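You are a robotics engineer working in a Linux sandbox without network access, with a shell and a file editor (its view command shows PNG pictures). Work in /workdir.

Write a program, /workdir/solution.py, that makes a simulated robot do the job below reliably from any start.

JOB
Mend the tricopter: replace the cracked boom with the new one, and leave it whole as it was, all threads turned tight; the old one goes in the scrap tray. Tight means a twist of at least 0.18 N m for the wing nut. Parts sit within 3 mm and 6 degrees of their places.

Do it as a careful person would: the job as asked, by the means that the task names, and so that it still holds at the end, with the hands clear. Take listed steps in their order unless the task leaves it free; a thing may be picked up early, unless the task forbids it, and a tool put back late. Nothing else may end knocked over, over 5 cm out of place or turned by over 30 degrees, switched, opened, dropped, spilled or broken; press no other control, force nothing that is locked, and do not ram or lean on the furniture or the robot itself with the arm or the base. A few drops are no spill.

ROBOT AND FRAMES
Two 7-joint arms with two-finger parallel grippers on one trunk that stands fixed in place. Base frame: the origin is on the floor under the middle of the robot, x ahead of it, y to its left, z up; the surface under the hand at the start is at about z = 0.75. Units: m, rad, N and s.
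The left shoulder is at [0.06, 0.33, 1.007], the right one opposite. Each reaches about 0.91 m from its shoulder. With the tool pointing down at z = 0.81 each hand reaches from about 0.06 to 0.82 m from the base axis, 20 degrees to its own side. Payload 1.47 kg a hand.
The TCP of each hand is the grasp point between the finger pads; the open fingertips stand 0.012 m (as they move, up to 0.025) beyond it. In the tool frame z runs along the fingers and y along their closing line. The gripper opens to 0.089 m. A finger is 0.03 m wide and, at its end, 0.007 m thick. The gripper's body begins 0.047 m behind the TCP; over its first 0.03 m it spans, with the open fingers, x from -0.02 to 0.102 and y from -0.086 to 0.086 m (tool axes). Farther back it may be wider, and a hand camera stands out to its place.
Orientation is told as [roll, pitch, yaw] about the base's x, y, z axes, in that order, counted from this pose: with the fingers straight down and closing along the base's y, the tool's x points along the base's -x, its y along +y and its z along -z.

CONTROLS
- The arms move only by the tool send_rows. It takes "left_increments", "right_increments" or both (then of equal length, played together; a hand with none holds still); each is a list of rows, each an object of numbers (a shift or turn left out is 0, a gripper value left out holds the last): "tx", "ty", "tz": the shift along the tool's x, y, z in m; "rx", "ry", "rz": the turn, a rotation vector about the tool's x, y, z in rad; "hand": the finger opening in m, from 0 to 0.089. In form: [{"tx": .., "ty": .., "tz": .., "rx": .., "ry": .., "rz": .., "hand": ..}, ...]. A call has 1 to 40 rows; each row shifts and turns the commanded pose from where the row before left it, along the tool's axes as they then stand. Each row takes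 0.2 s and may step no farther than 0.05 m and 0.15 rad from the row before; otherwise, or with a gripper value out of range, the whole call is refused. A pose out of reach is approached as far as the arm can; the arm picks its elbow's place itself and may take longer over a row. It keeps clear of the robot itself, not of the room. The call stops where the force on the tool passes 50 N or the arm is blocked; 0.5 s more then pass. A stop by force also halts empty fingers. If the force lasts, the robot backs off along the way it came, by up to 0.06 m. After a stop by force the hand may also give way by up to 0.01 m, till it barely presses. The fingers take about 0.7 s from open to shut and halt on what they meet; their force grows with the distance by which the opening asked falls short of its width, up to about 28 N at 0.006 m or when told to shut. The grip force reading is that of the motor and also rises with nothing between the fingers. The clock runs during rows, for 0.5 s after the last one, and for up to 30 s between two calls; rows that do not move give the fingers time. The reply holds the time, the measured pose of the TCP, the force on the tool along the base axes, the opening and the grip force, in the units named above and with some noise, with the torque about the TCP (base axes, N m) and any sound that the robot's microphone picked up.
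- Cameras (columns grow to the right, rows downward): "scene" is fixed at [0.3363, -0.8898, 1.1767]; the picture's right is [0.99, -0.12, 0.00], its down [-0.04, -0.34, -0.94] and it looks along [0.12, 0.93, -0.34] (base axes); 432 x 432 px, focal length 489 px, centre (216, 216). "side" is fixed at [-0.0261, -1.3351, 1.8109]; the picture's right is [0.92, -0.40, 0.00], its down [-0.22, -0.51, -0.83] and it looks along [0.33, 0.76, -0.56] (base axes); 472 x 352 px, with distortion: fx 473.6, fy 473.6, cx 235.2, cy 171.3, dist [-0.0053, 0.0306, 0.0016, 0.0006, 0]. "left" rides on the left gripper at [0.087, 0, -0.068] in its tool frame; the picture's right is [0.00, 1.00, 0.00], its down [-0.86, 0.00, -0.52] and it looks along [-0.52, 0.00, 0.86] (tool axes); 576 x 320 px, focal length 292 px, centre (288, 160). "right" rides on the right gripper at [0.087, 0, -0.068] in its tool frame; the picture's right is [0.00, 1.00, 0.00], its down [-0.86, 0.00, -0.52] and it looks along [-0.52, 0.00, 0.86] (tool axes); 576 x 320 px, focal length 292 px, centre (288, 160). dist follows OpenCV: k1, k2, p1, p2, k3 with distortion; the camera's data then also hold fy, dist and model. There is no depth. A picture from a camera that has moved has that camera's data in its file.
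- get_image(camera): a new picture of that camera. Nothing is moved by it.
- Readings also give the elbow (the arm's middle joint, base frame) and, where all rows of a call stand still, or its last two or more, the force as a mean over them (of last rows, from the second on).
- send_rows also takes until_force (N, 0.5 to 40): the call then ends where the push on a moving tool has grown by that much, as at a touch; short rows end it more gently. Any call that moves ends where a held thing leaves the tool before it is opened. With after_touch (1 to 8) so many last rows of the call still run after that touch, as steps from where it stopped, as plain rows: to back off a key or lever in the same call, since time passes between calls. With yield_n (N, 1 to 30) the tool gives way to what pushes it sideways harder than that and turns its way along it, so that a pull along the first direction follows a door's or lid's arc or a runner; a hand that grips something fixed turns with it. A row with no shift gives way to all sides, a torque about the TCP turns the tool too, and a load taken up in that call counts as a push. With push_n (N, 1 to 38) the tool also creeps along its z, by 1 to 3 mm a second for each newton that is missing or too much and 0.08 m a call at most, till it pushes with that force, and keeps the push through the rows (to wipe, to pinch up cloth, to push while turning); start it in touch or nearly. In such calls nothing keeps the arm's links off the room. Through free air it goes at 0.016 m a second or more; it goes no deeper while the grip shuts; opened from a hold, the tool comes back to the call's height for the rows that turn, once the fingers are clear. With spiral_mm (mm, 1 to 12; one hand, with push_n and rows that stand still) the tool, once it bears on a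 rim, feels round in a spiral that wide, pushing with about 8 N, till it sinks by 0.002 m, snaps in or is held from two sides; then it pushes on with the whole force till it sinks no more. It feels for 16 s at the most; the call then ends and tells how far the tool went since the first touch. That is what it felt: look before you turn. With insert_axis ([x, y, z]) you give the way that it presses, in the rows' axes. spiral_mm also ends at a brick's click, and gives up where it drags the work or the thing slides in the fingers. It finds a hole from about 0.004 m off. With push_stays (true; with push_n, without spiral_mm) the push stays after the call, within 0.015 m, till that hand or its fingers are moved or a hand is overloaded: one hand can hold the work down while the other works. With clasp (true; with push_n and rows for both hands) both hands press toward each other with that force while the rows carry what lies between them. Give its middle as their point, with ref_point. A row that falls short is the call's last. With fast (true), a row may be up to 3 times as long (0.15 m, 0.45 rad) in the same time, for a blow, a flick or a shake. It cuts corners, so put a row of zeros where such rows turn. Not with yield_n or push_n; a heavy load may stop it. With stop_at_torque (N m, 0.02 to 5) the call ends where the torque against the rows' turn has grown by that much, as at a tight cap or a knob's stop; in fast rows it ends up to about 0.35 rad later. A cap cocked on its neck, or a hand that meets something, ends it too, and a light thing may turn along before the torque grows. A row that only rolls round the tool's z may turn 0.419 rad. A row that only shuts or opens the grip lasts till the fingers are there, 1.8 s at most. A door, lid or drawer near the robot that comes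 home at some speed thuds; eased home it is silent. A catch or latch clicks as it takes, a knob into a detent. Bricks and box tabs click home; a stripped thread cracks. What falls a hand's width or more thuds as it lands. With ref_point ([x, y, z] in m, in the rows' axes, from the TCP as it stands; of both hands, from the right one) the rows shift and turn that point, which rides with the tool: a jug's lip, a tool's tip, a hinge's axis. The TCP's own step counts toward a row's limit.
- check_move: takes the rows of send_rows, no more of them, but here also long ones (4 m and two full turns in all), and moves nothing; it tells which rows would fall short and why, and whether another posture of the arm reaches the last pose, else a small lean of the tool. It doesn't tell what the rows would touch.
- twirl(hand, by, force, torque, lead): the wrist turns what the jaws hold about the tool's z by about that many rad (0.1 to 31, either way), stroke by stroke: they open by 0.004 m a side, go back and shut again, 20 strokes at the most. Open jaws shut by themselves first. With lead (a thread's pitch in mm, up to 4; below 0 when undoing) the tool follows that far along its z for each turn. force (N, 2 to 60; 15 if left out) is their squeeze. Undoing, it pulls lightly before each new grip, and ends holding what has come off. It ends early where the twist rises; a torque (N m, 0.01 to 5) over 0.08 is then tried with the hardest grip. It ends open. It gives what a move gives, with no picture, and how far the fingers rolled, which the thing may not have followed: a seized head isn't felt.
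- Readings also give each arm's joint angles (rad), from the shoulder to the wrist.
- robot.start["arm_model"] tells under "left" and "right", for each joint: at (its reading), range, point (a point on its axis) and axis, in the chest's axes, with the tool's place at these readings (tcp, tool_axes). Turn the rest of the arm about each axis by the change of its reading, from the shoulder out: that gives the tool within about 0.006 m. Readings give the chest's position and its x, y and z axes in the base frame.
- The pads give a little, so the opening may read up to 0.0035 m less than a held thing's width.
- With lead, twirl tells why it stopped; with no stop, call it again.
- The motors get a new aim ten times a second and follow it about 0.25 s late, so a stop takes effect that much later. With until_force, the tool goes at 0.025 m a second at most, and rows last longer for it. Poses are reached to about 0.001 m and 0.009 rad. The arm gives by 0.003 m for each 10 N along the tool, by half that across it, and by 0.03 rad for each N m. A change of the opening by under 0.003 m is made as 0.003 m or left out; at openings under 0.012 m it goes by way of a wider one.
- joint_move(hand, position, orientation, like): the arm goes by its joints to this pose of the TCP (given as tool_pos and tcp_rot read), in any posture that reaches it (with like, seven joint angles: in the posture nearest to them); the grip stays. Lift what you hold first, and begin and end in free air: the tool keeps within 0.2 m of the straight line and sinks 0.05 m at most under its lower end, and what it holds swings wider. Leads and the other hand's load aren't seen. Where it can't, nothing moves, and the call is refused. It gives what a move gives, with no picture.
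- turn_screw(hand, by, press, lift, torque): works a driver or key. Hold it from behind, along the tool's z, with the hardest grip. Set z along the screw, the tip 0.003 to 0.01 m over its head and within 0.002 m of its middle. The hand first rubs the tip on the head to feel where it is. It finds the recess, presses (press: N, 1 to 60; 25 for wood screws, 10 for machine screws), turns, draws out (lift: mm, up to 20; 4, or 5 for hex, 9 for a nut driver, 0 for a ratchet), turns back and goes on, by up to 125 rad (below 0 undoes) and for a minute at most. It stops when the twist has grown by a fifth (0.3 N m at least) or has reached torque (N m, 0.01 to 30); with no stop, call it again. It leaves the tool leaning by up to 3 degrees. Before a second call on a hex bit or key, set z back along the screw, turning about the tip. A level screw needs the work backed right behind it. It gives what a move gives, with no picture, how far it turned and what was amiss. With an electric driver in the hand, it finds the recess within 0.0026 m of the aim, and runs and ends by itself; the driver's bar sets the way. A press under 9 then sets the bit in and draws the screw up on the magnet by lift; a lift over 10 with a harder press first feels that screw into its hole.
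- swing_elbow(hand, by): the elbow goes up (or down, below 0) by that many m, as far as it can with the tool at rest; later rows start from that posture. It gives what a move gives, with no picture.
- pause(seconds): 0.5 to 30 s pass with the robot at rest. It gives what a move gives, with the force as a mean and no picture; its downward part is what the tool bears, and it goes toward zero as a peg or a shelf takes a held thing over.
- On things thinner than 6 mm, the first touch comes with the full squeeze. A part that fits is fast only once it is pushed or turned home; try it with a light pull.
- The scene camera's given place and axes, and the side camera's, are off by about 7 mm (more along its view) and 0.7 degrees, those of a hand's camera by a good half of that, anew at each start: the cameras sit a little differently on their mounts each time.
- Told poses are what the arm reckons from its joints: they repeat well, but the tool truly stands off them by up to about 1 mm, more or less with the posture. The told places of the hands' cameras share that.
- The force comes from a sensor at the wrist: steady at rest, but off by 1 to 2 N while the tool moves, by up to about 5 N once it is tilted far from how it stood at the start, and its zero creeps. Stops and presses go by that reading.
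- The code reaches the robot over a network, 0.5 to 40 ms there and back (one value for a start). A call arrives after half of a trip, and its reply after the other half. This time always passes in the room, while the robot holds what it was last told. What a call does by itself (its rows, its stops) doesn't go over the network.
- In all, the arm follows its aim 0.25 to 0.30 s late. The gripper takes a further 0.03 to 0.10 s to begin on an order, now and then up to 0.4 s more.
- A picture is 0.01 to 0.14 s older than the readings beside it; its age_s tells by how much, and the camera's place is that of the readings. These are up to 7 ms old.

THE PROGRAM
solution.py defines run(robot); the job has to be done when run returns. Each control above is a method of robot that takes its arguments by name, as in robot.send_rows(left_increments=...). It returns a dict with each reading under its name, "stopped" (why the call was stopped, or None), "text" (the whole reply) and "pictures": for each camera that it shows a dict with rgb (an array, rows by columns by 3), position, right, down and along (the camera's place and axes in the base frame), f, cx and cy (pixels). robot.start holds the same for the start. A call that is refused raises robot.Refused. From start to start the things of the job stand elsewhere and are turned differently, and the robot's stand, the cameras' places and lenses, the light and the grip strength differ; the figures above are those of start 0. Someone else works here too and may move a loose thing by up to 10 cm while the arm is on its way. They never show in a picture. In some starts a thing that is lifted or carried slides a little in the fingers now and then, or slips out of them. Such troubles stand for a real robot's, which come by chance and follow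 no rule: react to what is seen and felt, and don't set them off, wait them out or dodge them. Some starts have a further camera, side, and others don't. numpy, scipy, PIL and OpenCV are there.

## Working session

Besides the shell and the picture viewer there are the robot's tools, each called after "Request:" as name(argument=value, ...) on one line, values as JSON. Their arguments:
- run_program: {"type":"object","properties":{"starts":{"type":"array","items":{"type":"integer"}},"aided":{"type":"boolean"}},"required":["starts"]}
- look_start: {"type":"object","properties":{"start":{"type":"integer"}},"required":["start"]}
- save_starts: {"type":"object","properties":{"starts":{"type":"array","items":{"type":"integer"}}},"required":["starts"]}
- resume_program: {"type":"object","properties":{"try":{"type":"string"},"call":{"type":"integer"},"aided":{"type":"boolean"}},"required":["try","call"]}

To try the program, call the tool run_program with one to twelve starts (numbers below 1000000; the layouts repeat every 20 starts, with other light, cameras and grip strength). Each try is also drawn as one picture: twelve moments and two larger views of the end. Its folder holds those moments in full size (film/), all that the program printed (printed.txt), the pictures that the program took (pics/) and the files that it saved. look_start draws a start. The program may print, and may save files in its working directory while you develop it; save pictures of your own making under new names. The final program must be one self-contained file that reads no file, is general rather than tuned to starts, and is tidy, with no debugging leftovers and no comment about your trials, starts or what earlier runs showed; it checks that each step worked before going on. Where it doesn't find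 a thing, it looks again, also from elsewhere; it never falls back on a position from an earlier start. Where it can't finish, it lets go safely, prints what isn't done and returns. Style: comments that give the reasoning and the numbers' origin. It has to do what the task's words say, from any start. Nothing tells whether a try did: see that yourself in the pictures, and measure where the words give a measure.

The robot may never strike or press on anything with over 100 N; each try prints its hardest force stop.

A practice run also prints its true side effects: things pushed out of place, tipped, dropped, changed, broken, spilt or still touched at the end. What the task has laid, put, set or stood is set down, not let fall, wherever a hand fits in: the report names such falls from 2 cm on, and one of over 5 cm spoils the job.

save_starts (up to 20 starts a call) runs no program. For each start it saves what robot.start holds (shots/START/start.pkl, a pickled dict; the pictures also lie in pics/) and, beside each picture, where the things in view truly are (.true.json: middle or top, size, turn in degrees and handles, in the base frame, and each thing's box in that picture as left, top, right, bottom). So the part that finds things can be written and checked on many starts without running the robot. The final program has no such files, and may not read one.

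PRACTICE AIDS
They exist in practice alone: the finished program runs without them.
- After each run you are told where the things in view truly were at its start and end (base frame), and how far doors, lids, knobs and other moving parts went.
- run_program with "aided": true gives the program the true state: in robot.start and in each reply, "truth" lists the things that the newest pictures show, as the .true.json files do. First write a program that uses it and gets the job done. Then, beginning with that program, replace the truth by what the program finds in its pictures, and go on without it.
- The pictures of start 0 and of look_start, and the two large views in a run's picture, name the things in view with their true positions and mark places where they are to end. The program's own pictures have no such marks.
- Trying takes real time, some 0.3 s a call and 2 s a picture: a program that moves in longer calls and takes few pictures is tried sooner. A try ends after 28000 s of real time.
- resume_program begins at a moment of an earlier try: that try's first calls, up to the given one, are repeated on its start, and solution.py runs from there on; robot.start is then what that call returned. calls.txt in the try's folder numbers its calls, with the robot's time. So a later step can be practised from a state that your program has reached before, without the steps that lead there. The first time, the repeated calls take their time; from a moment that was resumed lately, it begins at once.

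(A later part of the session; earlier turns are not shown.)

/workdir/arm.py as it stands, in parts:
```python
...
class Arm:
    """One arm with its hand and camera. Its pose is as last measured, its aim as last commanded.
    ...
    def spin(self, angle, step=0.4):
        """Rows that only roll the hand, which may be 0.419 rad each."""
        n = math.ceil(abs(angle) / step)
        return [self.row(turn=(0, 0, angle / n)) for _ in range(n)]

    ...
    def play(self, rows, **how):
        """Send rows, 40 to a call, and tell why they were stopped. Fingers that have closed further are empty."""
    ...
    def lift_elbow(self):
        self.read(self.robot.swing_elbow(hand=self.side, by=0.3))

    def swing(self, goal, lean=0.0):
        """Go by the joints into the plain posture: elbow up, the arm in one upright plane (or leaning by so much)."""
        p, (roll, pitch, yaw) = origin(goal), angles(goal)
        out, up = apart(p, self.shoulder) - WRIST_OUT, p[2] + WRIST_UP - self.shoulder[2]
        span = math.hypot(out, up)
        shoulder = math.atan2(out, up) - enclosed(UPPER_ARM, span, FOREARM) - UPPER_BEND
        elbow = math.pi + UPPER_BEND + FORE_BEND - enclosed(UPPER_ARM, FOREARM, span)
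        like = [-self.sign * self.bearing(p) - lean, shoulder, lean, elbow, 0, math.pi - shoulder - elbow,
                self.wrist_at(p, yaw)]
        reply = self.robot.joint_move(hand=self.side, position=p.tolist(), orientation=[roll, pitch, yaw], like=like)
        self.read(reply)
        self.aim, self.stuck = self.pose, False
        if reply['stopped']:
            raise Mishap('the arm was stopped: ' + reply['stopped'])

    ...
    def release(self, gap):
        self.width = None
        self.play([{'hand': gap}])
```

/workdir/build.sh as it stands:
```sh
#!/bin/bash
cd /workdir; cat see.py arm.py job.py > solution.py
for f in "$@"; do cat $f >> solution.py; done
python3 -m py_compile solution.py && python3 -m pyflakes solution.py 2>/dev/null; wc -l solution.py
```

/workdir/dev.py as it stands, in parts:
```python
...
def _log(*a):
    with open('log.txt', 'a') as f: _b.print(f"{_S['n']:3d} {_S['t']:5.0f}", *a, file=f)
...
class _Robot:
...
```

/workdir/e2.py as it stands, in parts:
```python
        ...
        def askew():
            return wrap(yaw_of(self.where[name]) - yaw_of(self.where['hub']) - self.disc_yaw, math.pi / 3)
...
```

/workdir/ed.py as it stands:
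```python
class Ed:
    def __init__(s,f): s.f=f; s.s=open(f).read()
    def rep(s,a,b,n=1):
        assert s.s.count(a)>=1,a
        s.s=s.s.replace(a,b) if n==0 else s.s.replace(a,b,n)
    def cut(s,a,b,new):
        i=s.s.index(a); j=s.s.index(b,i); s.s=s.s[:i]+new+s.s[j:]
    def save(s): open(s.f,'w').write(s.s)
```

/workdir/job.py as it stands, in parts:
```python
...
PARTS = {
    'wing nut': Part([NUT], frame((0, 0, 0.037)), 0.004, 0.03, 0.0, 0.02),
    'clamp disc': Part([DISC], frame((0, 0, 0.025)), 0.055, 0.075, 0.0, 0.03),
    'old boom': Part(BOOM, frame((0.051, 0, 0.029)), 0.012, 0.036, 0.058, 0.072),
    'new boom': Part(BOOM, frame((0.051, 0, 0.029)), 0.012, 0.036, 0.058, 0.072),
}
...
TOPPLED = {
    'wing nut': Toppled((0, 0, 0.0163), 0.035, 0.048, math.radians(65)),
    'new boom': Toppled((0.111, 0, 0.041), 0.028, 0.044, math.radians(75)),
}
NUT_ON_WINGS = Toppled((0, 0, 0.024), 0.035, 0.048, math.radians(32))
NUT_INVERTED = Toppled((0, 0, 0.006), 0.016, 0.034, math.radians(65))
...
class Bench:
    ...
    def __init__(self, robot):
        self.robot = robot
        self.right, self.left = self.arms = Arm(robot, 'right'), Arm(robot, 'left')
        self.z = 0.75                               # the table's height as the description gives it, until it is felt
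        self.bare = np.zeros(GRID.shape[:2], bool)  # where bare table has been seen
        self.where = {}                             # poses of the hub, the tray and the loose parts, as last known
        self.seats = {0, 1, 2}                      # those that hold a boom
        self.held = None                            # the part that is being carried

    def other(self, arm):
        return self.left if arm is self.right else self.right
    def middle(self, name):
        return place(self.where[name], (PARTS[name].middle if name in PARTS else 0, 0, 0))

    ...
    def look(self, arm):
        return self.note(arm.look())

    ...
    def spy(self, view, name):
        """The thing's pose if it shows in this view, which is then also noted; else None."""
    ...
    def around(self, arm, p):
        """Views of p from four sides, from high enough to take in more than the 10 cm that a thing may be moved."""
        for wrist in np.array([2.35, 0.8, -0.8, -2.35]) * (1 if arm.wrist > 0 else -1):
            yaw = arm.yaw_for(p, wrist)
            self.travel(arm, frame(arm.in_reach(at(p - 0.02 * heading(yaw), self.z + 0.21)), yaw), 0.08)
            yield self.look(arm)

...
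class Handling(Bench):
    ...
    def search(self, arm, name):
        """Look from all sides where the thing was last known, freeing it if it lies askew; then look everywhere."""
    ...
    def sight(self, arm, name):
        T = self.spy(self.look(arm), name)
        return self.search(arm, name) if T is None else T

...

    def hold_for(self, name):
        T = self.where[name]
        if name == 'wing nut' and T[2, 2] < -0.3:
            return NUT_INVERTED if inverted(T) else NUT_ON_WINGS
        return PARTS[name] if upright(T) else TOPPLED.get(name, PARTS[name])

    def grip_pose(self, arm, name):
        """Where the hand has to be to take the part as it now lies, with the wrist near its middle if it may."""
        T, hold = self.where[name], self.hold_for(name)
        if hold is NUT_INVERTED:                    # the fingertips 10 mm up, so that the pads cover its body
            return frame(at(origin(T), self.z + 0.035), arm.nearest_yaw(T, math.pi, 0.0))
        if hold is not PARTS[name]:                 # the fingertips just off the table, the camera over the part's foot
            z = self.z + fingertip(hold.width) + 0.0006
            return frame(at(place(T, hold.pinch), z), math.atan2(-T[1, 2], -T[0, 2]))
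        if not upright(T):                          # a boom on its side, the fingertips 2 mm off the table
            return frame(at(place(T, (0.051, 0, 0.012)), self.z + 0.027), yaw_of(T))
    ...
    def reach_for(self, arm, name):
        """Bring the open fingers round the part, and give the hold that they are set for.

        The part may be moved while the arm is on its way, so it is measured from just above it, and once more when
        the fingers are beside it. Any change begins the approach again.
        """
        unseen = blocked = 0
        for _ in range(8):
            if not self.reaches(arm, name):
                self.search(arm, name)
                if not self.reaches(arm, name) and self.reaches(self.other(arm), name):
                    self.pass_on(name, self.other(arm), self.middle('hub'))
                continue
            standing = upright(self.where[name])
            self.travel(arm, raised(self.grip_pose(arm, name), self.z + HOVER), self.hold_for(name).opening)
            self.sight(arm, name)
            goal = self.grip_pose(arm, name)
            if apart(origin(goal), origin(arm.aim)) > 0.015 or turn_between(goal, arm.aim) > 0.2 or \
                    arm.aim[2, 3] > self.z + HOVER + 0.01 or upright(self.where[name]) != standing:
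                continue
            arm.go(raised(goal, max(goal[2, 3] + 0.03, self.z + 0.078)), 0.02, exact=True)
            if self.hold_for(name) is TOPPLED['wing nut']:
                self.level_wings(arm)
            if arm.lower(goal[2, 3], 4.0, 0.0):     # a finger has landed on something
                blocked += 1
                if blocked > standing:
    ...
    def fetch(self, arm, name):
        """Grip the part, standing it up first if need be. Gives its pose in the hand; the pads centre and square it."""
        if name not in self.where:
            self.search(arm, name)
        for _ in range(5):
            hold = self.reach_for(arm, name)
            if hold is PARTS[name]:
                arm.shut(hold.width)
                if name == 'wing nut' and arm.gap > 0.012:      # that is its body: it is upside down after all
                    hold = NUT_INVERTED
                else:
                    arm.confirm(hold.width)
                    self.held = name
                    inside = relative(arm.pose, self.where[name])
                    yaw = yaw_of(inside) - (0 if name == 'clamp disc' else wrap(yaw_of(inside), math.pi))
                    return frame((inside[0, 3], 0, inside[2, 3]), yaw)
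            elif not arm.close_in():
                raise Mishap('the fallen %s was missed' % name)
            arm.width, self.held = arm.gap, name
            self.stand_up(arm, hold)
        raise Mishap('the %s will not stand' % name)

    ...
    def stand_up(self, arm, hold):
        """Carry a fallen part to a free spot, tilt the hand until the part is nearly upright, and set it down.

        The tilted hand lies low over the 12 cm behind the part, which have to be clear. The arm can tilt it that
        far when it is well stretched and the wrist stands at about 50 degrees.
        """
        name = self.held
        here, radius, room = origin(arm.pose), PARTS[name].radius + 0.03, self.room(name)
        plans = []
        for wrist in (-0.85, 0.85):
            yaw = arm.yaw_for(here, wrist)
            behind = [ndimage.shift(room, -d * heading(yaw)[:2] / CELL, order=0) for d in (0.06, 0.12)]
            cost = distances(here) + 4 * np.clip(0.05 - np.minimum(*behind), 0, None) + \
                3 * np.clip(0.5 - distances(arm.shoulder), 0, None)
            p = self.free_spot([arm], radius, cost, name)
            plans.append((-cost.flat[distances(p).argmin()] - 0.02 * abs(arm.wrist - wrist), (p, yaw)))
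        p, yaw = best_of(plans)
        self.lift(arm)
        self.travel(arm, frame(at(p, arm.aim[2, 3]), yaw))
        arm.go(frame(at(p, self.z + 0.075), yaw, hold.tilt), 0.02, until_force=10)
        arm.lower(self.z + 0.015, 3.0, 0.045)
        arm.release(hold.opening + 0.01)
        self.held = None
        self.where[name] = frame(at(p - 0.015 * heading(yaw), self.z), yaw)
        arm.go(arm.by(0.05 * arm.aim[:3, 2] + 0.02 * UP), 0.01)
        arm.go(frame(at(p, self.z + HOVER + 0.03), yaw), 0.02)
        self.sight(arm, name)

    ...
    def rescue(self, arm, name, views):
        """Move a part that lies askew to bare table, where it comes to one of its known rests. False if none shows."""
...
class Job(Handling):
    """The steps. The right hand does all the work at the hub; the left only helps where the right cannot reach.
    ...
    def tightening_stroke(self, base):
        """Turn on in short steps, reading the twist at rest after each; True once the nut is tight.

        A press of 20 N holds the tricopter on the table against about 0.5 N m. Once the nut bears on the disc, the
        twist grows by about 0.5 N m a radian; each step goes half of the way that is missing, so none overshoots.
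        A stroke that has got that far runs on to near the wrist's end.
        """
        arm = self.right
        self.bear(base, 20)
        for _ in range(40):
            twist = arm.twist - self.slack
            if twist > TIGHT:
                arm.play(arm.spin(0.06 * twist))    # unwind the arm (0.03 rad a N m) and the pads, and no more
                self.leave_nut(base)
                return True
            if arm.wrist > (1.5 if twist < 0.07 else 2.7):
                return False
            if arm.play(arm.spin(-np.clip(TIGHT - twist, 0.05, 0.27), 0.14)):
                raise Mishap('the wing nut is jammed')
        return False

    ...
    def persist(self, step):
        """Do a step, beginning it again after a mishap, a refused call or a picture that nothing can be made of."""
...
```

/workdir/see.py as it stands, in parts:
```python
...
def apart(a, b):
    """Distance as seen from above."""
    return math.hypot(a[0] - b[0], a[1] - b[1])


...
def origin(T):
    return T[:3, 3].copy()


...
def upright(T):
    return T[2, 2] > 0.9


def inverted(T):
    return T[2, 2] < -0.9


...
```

View /workdir/v/m.png

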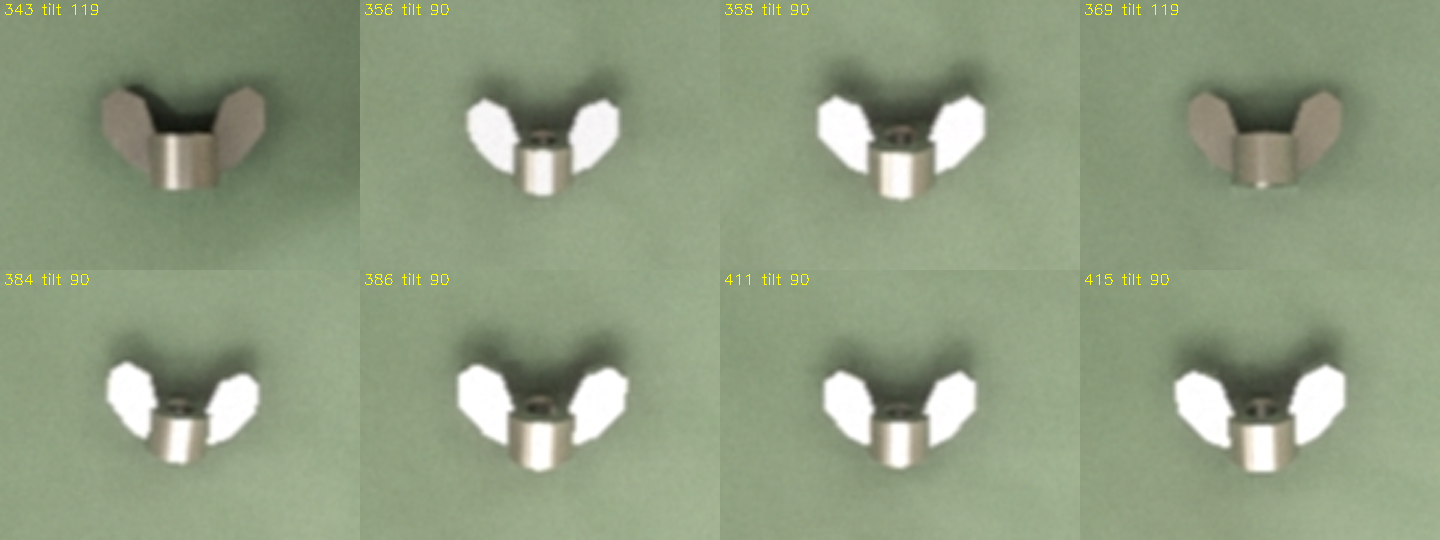

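```bash
cd /workdir && cp see.py see_v9.py; cp arm.py arm_v9.py; cp job.py job_v9.py; cat > p10.py <<'EOF'
from ed import Ed
e=Ed('arm.py')
e.rep('''        """Go by the joints into the plain posture: elbow up, the arm in one upright plane (or leaning by so much)."""
        p,''','''        """Go by the joints into the plain posture: elbow up, the arm in one upright plane (or leaning by so much).

        An elbow that hangs to one side would swing still farther out on the way, maybe into a wall; so it rises first.
        """
        self.lift_elbow()
        p,''')
e.save()
e=Ed('job.py')
e.rep('''        self.held = None                            # the part that is being carried
''','''        self.held = None                            # the part that is being carried
        self.tipped = []                            # the holds by which the part now wanted has been tilted so far
''')
e.rep('''    def hold_for(self, name):
        T = self.where[name]
        if name == 'wing nut' and T[2, 2] < -0.3:
            return NUT_INVERTED if inverted(T) else NUT_ON_WINGS
        return PARTS[name] if upright(T) else TOPPLED.get(name, PARTS[name])
''','''    def hold_for(self, name):
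        """The hold that suits the part as it lies.

        On its side and on its wings the nut has much the same outline, so what has been tried counts for more than
        the picture: once turned off its wings it is taken to be on its side, until that has failed twice.
        """
        T, last = self.where[name], self.tipped[-2:]
        if upright(T):
            return PARTS[name]
        if name == 'wing nut' and inverted(T):
            return NUT_INVERTED
        if name == 'wing nut' and NUT_ON_WINGS not in last and (T[2, 2] < -0.3 or len(last) == 2):
            return NUT_ON_WINGS
        return TOPPLED.get(name, PARTS[name])
''')
e.rep('''                    self.held = name
                    inside =''','''                    self.held, self.tipped = name, []
                    inside =''')
e.rep('''        arm.release(hold.opening + 0.01)
        self.held = None
''','''        arm.release(hold.opening + 0.01)
        self.held, self.tipped = None, self.tipped + [hold]
''')
e.rep('''        the fingers are beside it. Any change begins the approach again.
        """
        unseen = blocked = 0
''','''        the fingers are beside it. Any change begins the approach again. A part that twice fails to show from nearby
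        where it seemed to be from afar lies askew.
        """
        unseen = blocked = lost = 0
''')
e.rep('''            self.sight(arm, name)
            goal = self.grip_pose(arm, name)
            if apart(origin(goal), origin(arm.aim)) > 0.015''','''            if self.spy(self.look(arm), name) is None:
                lost += 1
                if lost > 1:
                    self.rescue(arm, name, list(self.around(arm, self.middle(name))))
                self.search(arm, name)
                continue
            goal = self.grip_pose(arm, name)
            if apart(origin(goal), origin(arm.aim)) > 0.015''')
e.save()
EOF
python3 p10.py && awk 'length>120' see.py arm.py job.py; grep -n -A3 "^def upright\|^def inverted" see.py; cat mk.py; grep -h -A3 "tightening_stroke" runs/050_start6[23]/log.txt | grep -B3 -A1 leave_nut | sed 's/tighten_nut>//; s/  */ /g' | cut -c1-150
```

```text
76:def upright(T):
77-    return T[2, 2] > 0.9
78-
79-
80:def inverted(T):
81-    return T[2, 2] < -0.9
82-
83-
--
194:def inverted_nuts(p):
195-    """The wings' tops are flat enough for the nut to stand on them."""
196-    return [T @ frame((0, 0, 0.022), roll=math.pi) for T in standing_nuts(p)]
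197-
"""mk.py RUN CALL 'code' : solution that resumes with the job state recorded at that call"""
import sys,json,subprocess,base64,zlib
exec(open('h.py').read())
run_,n=sys.argv[1],int(sys.argv[2])
P=[p for p in pics(run_) if p['n']<=n]; r=P[-1]; bare=np.zeros(GRID.shape[:2],bool)
for p in P: bare|=p['v'].plan(morph(p['v'].table,cv2.MORPH_OPEN,3),r['z'])>0.9
m=[p['mount'] for p in P if p['side']=='right'][-1]
body='\n'.join('    '+l for l in sys.argv[3].split('\n'))
open('p2.py','w').write(f'''
def run(robot):
  import base64,zlib
  robot=_Robot(robot); job=_job(robot); arm=job.right; arm.resting=False; _S['n']=0
  job.where={{k:np.array(v) for k,v in { {k:v.tolist() for k,v in r['where'].items()}!r}.items()}}; job.z={r['z']}; arm.mount=np.array({m!r})
  job.bare=np.frombuffer(zlib.decompress(base64.b64decode({base64.b64encode(zlib.compress(bare.tobytes()))!r})),bool).reshape(GRID.shape[:2]).copy()
  job.disc_yaw=0.0; job.strokes=13
  try:
{body}
  except Exception:
    _log(_tb.format_exc()); raise
''')
subprocess.run(['./build.sh','dev.py','p0.py','p2.py'])
324 473 r tightening_stroke 1 p [0.5013, -0.0766, 0.8156] y 1.634 q7 1.88 F [0.4, -1.3, 19.1] T 0.21 g 0.004 
325 474 r tightening_stroke 1 p [0.5012, -0.0765, 0.8156] y 1.569 q7 1.941 F [1.1, -0.4, 18.5] T 0.29 g 0.0044 
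326 474 r tightening_stroke 1 p [0.5013, -0.0766, 0.8156] y 1.574 q7 1.934 F [1.2, 0.3, 18.6] T 0.0 g 0.004 
327 476 r tightening_stroke>leave_nut 3 p [0.5016, -0.0752, 0.8165] y 1.576 q7 1.937 F [0.3, 0.0, -1.2] T 0.02 g 0.004 
328 478 r tightening_stroke>leave_nut 1 p [0.5016, -0.0752, 0.8174] y 1.576 q7 1.939 F [0.38, -0.09, -0.14] T 0.0 g 0.0448 
329 480 r inspect>nut_on_stud>over_stud>over_hub 3 p [0.5019, -0.0759, 0.8553] y 1.576 q7 1.97 F [0.3, 0.4, 0.3] T 0.0 g 0.0448 
--
329 495 r tightening_stroke 2 p [0.5394, -0.1631, 0.8157] y 1.506 q7 1.709 F [1.5, 1.2, 19.5] T 0.25 g 0.0039 
330 496 r tightening_stroke 1 p [0.5394, -0.1631, 0.8157] y 1.456 q7 1.756 F [1.8, 1.0, 19.3] T 0.3 g 0.0039 
331 496 r tightening_stroke 1 p [0.5394, -0.1631, 0.8157] y 1.465 q7 1.749 F [1.6, 1.4, 19.5] T -0.06 g 0.0039 
332 498 r tightening_stroke>leave_nut 3 p [0.5394, -0.1639, 0.8163] y 1.466 q7 1.749 F [0.0, -0.1, 0.0] T 0.01 g 0.0039 
333 500 r tightening_stroke>leave_nut 1 p [0.5394, -0.1641, 0.8173] y 1.466 q7 1.751 F [-0.08, -0.05, -0.28] T 0.0 g 0.0449 
334 502 r inspect>nut_on_stud>over_stud>over_hub 3 p [0.5394, -0.1636, 0.8547] y 1.466 q7 1.801 F [-0.2, -0.3, -0.2] T 0.0 g 0.0449 
```

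```bash
cd /workdir && cat > p10.py <<'EOF'
from ed import Ed
e=Ed('job.py')
e.rep("arm.play(arm.spin(0.06 * twist))    # unwind the arm (0.03 rad a N m) and the pads, and no more","arm.play(arm.spin(0.045 * twist))   # unwind the arm (0.03 rad a N m) and the pads, and no more")
e.save()
EOF
python3 p10.py; cat > p3.py <<'EOF'
def run(robot):
    robot=_Robot(robot); job=Job(robot)
    for a in job.arms: _log('start', a.side, a.joints, robot.start[a.side+'_elbow'])
    _le=Arm.lift_elbow
    def le(s):
        _le(s); _log('lifted', s.side, s.joints, origin(s.pose), robot.r.pause(seconds=0.5)[s.side+'_elbow'])
    Arm.lift_elbow=le
    job.persist(job.feel_table)
EOF
./build.sh dev.py p3.py
```

```text
2283 solution.py
```

Request:
run_program(starts=[71,147,16,126,110,7], aided=true)

```text
start 71: the program ran to its end; ended at 19 s after 11 calls; force stops 0; side effects: none; picture: runs/052_start71/film.png
truly, at the start (base frame, m): tricopter hub middle [0.684, -0.109, 0.769], turned -48.0 degrees; boom middle [0.521, -0.454, 0.774], turned -11.0 degrees; boom middle [0.765, -0.036, 0.774], turned 42.0 degrees; boom middle [0.63, -0.064, 0.774], turned 162.0 degrees; clamp disc middle [0.705, -0.089, 0.774], turned -48.0 degrees; wing nut middle [0.705, -0.089, 0.791], turned -48.0 degrees; cracked boom middle [0.722, -0.167, 0.774], turned -78.0 degrees; tri scrap top [0.666, 0.182, 0.754], turned -68.0 degrees; scrap tray middle [0.666, 0.182, 0.765], turned -68.0 degrees
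truly, at the end (base frame, m): tricopter hub middle [0.684, -0.109, 0.769], turned -48.0 degrees; boom middle [0.521, -0.454, 0.774], turned -11.0 degrees; boom middle [0.765, -0.036, 0.774], turned 42.0 degrees; boom middle [0.63, -0.064, 0.774], turned 162.0 degrees; clamp disc middle [0.705, -0.089, 0.774], turned -48.0 degrees; wing nut middle [0.705, -0.089, 0.791], turned -48.0 degrees; cracked boom middle [0.722, -0.167, 0.774], turned -78.0 degrees; tri scrap top [0.666, 0.182, 0.754], turned -68.0 degrees; receiver card middle [0.652, -0.685, 0.775], turned 180.0 degrees; receiver card middle [0.652, -0.723, 0.775], turned 180.0 degrees

start 147: the program ran to its end; ended at 18 s after 11 calls; force stops 0; side effects: none; picture: runs/052_start147/film.png
truly, at the start (base frame, m): tricopter hub middle [0.644, 0.015, 0.769], turned -60.0 degrees; boom middle [0.638, -0.308, 0.774], turned -140.0 degrees; boom middle [0.738, 0.07, 0.774], turned 30.0 degrees; boom middle [0.6, 0.069, 0.774], turned 150.0 degrees; clamp disc middle [0.669, 0.03, 0.774], turned -60.0 degrees; wing nut middle [0.669, 0.03, 0.791], turned -60.0 degrees; cracked boom middle [0.67, -0.049, 0.774], turned -90.0 degrees; tri scrap top [0.738, 0.281, 0.754], turned -80.0 degrees; scrap tray middle [0.738, 0.281, 0.765], turned -80.0 degrees
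truly, at the end (base frame, m): tricopter hub middle [0.644, 0.015, 0.769], turned -60.0 degrees; boom middle [0.638, -0.308, 0.774], turned -140.0 degrees; boom middle [0.738, 0.07, 0.774], turned 30.0 degrees; boom middle [0.6, 0.069, 0.774], turned 150.0 degrees; clamp disc middle [0.669, 0.03, 0.774], turned -60.0 degrees; wing nut middle [0.669, 0.03, 0.791], turned -60.0 degrees; cracked boom middle [0.67, -0.049, 0.774], turned -90.0 degrees; tri scrap top [0.738, 0.281, 0.754], turned -80.0 degrees

start 16: the program ran to its end; ended at 18 s after 11 calls; force stops 0; side effects: none; picture: runs/052_start16/film.png
truly, at the start (base frame, m): tricopter hub middle [0.539, -0.01, 0.769], turned -120.0 degrees; boom middle [0.399, -0.321, 0.774], turned -20.0 degrees; boom middle [0.633, -0.064, 0.774], turned -30.0 degrees; boom middle [0.564, 0.055, 0.774], turned 90.0 degrees; clamp disc middle [0.564, -0.024, 0.774], turned -120.0 degrees; wing nut middle [0.564, -0.024, 0.791], turned -120.0 degrees; cracked boom middle [0.496, -0.064, 0.774], turned -150.0 degrees; tri scrap top [0.56, 0.266, 0.754], turned -98.0 degrees; scrap tray middle [0.56, 0.266, 0.765], turned -98.0 degrees
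truly, at the end (base frame, m): tricopter hub middle [0.539, -0.01, 0.769], turned -120.0 degrees; boom middle [0.399, -0.321, 0.774], turned -20.0 degrees; boom middle [0.633, -0.064, 0.774], turned -30.0 degrees; boom middle [0.564, 0.055, 0.774], turned 90.0 degrees; clamp disc middle [0.564, -0.024, 0.774], turned -120.0 degrees; wing nut middle [0.564, -0.024, 0.791], turned -120.0 degrees; cracked boom middle [0.496, -0.064, 0.774], turned -150.0 degrees; tri scrap top [0.56, 0.266, 0.754], turned -98.0 degrees; leaflet middle [0.854, -0.05, 0.883], turned -99.0 degrees

start 126: the program ran to its end; ended at 17 s after 11 calls; force stops 0; side effects: none; picture: runs/052_start126/film.png
truly, at the start (base frame, m): tricopter hub middle [0.563, -0.224, 0.769], turned -142.0 degrees; boom middle [0.695, -0.467, 0.774], turned 128.0 degrees; boom middle [0.629, -0.31, 0.774], turned -52.0 degrees; boom middle [0.611, -0.174, 0.774], turned 68.0 degrees; clamp disc middle [0.58, -0.247, 0.774], turned -142.0 degrees; wing nut middle [0.58, -0.247, 0.791], turned -142.0 degrees; cracked boom middle [0.502, -0.258, 0.774], turned -172.0 degrees; tri scrap top [0.485, 0.076, 0.754], turned -126.0 degrees; scrap tray middle [0.485, 0.076, 0.765], turned -126.0 degrees
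truly, at the end (base frame, m): tricopter hub middle [0.563, -0.224, 0.769], turned -142.0 degrees; boom middle [0.695, -0.467, 0.774], turned 128.0 degrees; boom middle [0.629, -0.31, 0.774], turned -52.0 degrees; boom middle [0.611, -0.174, 0.774], turned 68.0 degrees; clamp disc middle [0.58, -0.247, 0.774], turned -142.0 degrees; wing nut middle [0.58, -0.247, 0.791], turned -142.0 degrees; cracked boom middle [0.502, -0.258, 0.774], turned -172.0 degrees; tri scrap top [0.485, 0.076, 0.754], turned -126.0 degrees; scrap tray middle [0.485, 0.076, 0.765], turned -126.0 degrees

start 110: the program ran to its end; ended at 22 s after 11 calls; force stops 0; side effects: none; picture: runs/052_start110/film.png
truly, at the start (base frame, m): tricopter hub middle [0.617, -0.194, 0.769], turned -119.0 degrees; boom middle [0.597, -0.444, 0.774], turned 134.0 degrees; boom middle [0.713, -0.247, 0.774], turned -29.0 degrees; boom middle [0.641, -0.129, 0.774], turned 91.0 degrees; clamp disc middle [0.643, -0.208, 0.774], turned -119.0 degrees; wing nut middle [0.643, -0.208, 0.791], turned -119.0 degrees; cracked boom middle [0.575, -0.25, 0.774], turned -149.0 degrees; tri scrap top [0.632, 0.067, 0.754], turned -54.0 degrees; scrap tray middle [0.632, 0.067, 0.765], turned -54.0 degrees
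truly, at the end (base frame, m): tricopter hub middle [0.617, -0.194, 0.769], turned -119.0 degrees; boom middle [0.597, -0.444, 0.774], turned 134.0 degrees; boom middle [0.713, -0.247, 0.774], turned -29.0 degrees; boom middle [0.641, -0.129, 0.774], turned 91.0 degrees; clamp disc middle [0.643, -0.208, 0.774], turned -119.0 degrees; wing nut middle [0.643, -0.208, 0.791], turned -119.0 degrees; cracked boom middle [0.575, -0.25, 0.774], turned -149.0 degrees; tri scrap top [0.632, 0.067, 0.754], turned -54.0 degrees

start 7: the program ran to its end; ended at 16 s after 11 calls; force stops 0; side effects: none; picture: runs/052_start7/film.png
truly, at the start (base frame, m): tricopter hub middle [0.644, 0.015, 0.769], turned -60.0 degrees; boom middle [0.638, -0.307, 0.774], turned -140.0 degrees; boom middle [0.738, 0.07, 0.774], turned 30.0 degrees; boom middle [0.6, 0.07, 0.774], turned 150.0 degrees; clamp disc middle [0.669, 0.03, 0.774], turned -60.0 degrees; wing nut middle [0.669, 0.03, 0.791], turned -60.0 degrees; cracked boom middle [0.67, -0.049, 0.774], turned -90.0 degrees; tri scrap top [0.738, 0.281, 0.754], turned -80.0 degrees; scrap tray middle [0.738, 0.281, 0.765], turned -80.0 degrees
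truly, at the end (base frame, m): tricopter hub middle [0.644, 0.015, 0.769], turned -60.0 degrees; boom middle [0.638, -0.307, 0.774], turned -140.0 degrees; boom middle [0.738, 0.07, 0.774], turned 30.0 degrees; boom middle [0.6, 0.07, 0.774], turned 150.0 degrees; clamp disc middle [0.669, 0.03, 0.774], turned -60.0 degrees; wing nut middle [0.669, 0.03, 0.791], turned -60.0 degrees; cracked boom middle [0.67, -0.049, 0.774], turned -90.0 degrees; tri scrap top [0.738, 0.281, 0.754], turned -80.0 degrees
```

```bash
cd /workdir && for d in runs/052_*; do echo == $d; grep -E "start|lifted|joint|PRINT" $d/log.txt | sed 's/  */ /g; s/feel_table>//' | cut -c1-150; done
```

```text
== runs/052_start110
 0 0 start right [-1.126, -0.674, 0.822, 2.129, 0.475, 1.517, 2.688] [0.028, -0.1741, 1.2581]
 0 0 start left [0.569, -0.166, 0.126, 1.934, 0.019, 1.372, -2.454] [0.059, 0.3229, 1.3051]
 1 1 lifted left [0.569, -0.166, 0.126, 1.934, 0.019, 1.372, -2.454] [0.3881 0.05 1.0663] [0.059, 0.3229, 1.3051]
 2 4 l joint withdraw [0.3785, 0.2977, 1.2003] E [-0.014, 0.305, 1.2939] [-0.19 -0.44 0.19 1.77 0.09 1.8 -2.5 ] 
 3 6 lifted right [-0.445, -0.428, 0.365, 2.154, 0.15, 1.393, 3.005] [ 0.4223 -0.3267 1.0615] [-0.0019, -0.28, 1.2941]
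 4 13 r joint unfold [0.4696, -0.3499, 0.9147] E [0.073, -0.3329, 1.3039] [ 0.01 -0.13 -0.06 2.34 -0. 0.93 -2.2 ] 
== runs/052_start126
 0 0 start right [1.269, -0.909, -0.67, 2.19, -0.52, 1.717, -2.41] [0.0301, -0.536, 1.219]
 0 0 start left [0.464, 0.091, 0.197, 1.632, -0.017, 1.421, -2.478] [0.1251, 0.2858, 1.2939]
 1 1 lifted left [0.464, 0.091, 0.197, 1.632, -0.017, 1.421, -2.478] [0.4618 0.0249 1.0731] [0.1251, 0.2858, 1.2939]
 2 3 l joint withdraw [0.3786, 0.298, 1.2001] E [-0.0151, 0.305, 1.2938] [-0.19 -0.44 0.19 1.77 0.08 1.8 -2.5 ] 
 3 5 lifted right [0.463, -0.627, -0.236, 2.229, -0.138, 1.527, -2.866] [ 0.3568 -0.294 1.0893] [-0.052, -0.4003, 1.2739]
 4 7 r joint unfold [0.405, -0.3398, 0.9154] E [0.007, -0.3271, 1.3001] [-0.04 -0.36 0.01 2.56 0.01 0.95 -2.2 ] 
== runs/052_start147
 0 0 start right [0.81, -0.148, -0.295, 1.929, -0.044, 1.356, -2.613] [0.0749, -0.3359, 1.304]
 0 0 start left [1.943, -0.833, -1.414, 1.717, -0.82, 1.583, -2.552] [0.1849, 0.5078, 1.2098]
 1 1 lifted left [1.998, -0.257, -1.857, 1.772, -0.257, 1.3, -2.936] [0.5652 0.3243 1.0223] [0.1431, 0.39, 1.2871]
 2 6 l joint withdraw [0.3788, 0.2979, 1.2001] E [-0.0139, 0.3051, 1.2939] [-0.19 -0.44 0.19 1.77 0.08 1.8 -2.5 ] 
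 3 6 lifted right [0.81, -0.148, -0.295, 1.93, -0.044, 1.356, -2.613] [ 0.4459 -0.1236 1.0595] [0.0749, -0.3359, 1.304]
 4 9 r joint unfold [0.4898, -0.1251, 0.915] E [0.1279, -0.298, 1.2951] [ 0.44 0.08 0.01 2.1 0. 0.96 -2.2 ] 
== runs/052_start16
 0 0 start right [1.431, -0.452, -0.853, 2.094, -0.344, 1.368, -2.438] [0.086, -0.4319, 1.286]
 0 0 start left [1.88, -0.77, -1.431, 1.857, -0.764, 1.459, -2.532] [0.17, 0.5031, 1.2219]
 1 1 lifted left [1.859, -0.255, -1.696, 1.906, -0.269, 1.215, -2.887] [0.5475 0.3054 0.9933] [0.1327, 0.392, 1.2889]
 2 5 l joint withdraw [0.3788, 0.2978, 1.2] E [-0.0131, 0.3051, 1.2941] [-0.2 -0.44 0.2 1.77 0.09 1.8 -2.5 ] 
 3 7 lifted right [0.866, -0.3, -0.408, 2.107, -0.122, 1.312, -2.637] [ 0.428 -0.1763 1.0418] [0.05, -0.3741, 1.3011]
 4 9 r joint unfold [0.4747, -0.18, 0.9145] E [0.101, -0.316, 1.3021] [ 0.37 -0.03 -0.02 2.24 0. 0.94 -2.2 ] 
== runs/052_start7
 0 0 start right [0.799, -0.264, -0.134, 1.998, -0.035, 1.405, -2.466] [0.0469, -0.3539, 1.3031]
 0 0 start left [0.588, -0.148, -0.407, 2.1, -0.063, 1.18, -2.932] [0.0749, 0.3449, 1.3039]
 1 1 lifted left [0.588, -0.148, -0.407, 2.1, -0.063, 1.18, -2.93] [0.4887 0.2613 0.9983] [0.0749, 0.3449, 1.3039]
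 2 4 l joint withdraw [0.3784, 0.298, 1.2005] E [-0.0139, 0.305, 1.2941] [-0.2 -0.44 0.2 1.77 0.09 1.8 -2.5 ] 
 3 4 lifted right [0.799, -0.264, -0.134, 1.998, -0.035, 1.405, -2.466] [ 0.3817 -0.0896 1.0766] [0.0469, -0.3539, 1.3031]
 4 7 r joint unfold [0.4307, -0.09, 0.9141] E [0.0971, -0.307, 1.301] [ 0.73 -0.03 -0.15 2.23 -0.01 0.94 -2.19] 
== runs/052_start71
 0 0 start right [1.288, -0.422, -1.07, 2.094, -0.384, 1.281, -2.768] [0.0771, -0.4362, 1.2851]
 0 0 start left [2.114, -0.752, -1.543, 1.759, -0.757, 1.452, -2.449] [0.2081, 0.473, 1.2221]
 1 2 lifted left [2.48, -0.202, -2.241, 1.808, -0.169, 1.21, -2.852] [0.5668 0.2451 0.9913] [0.1571, 0.3541, 1.2869]
 2 6 l joint withdraw [0.3783, 0.2975, 1.2003] E [-0.014, 0.3039, 1.2938] [-0.2 -0.44 0.2 1.77 0.09 1.8 -2.5 ] 
 3 8 lifted right [0.908, -0.257, -0.778, 2.108, -0.19, 1.225, -2.93] [ 0.4833 -0.3078 1.0086] [0.065, -0.3833, 1.3]
 4 10 r joint unfold [0.5252, -0.3101, 0.9153] E [0.126, -0.3232, 1.2971] [ 0.32 0.05 -0.28 2.14 0.01 0.96 -2.21] 
```

```bash
cd /workdir && ./build.sh dev.py inj.py
```

```text
2301 solution.py
```

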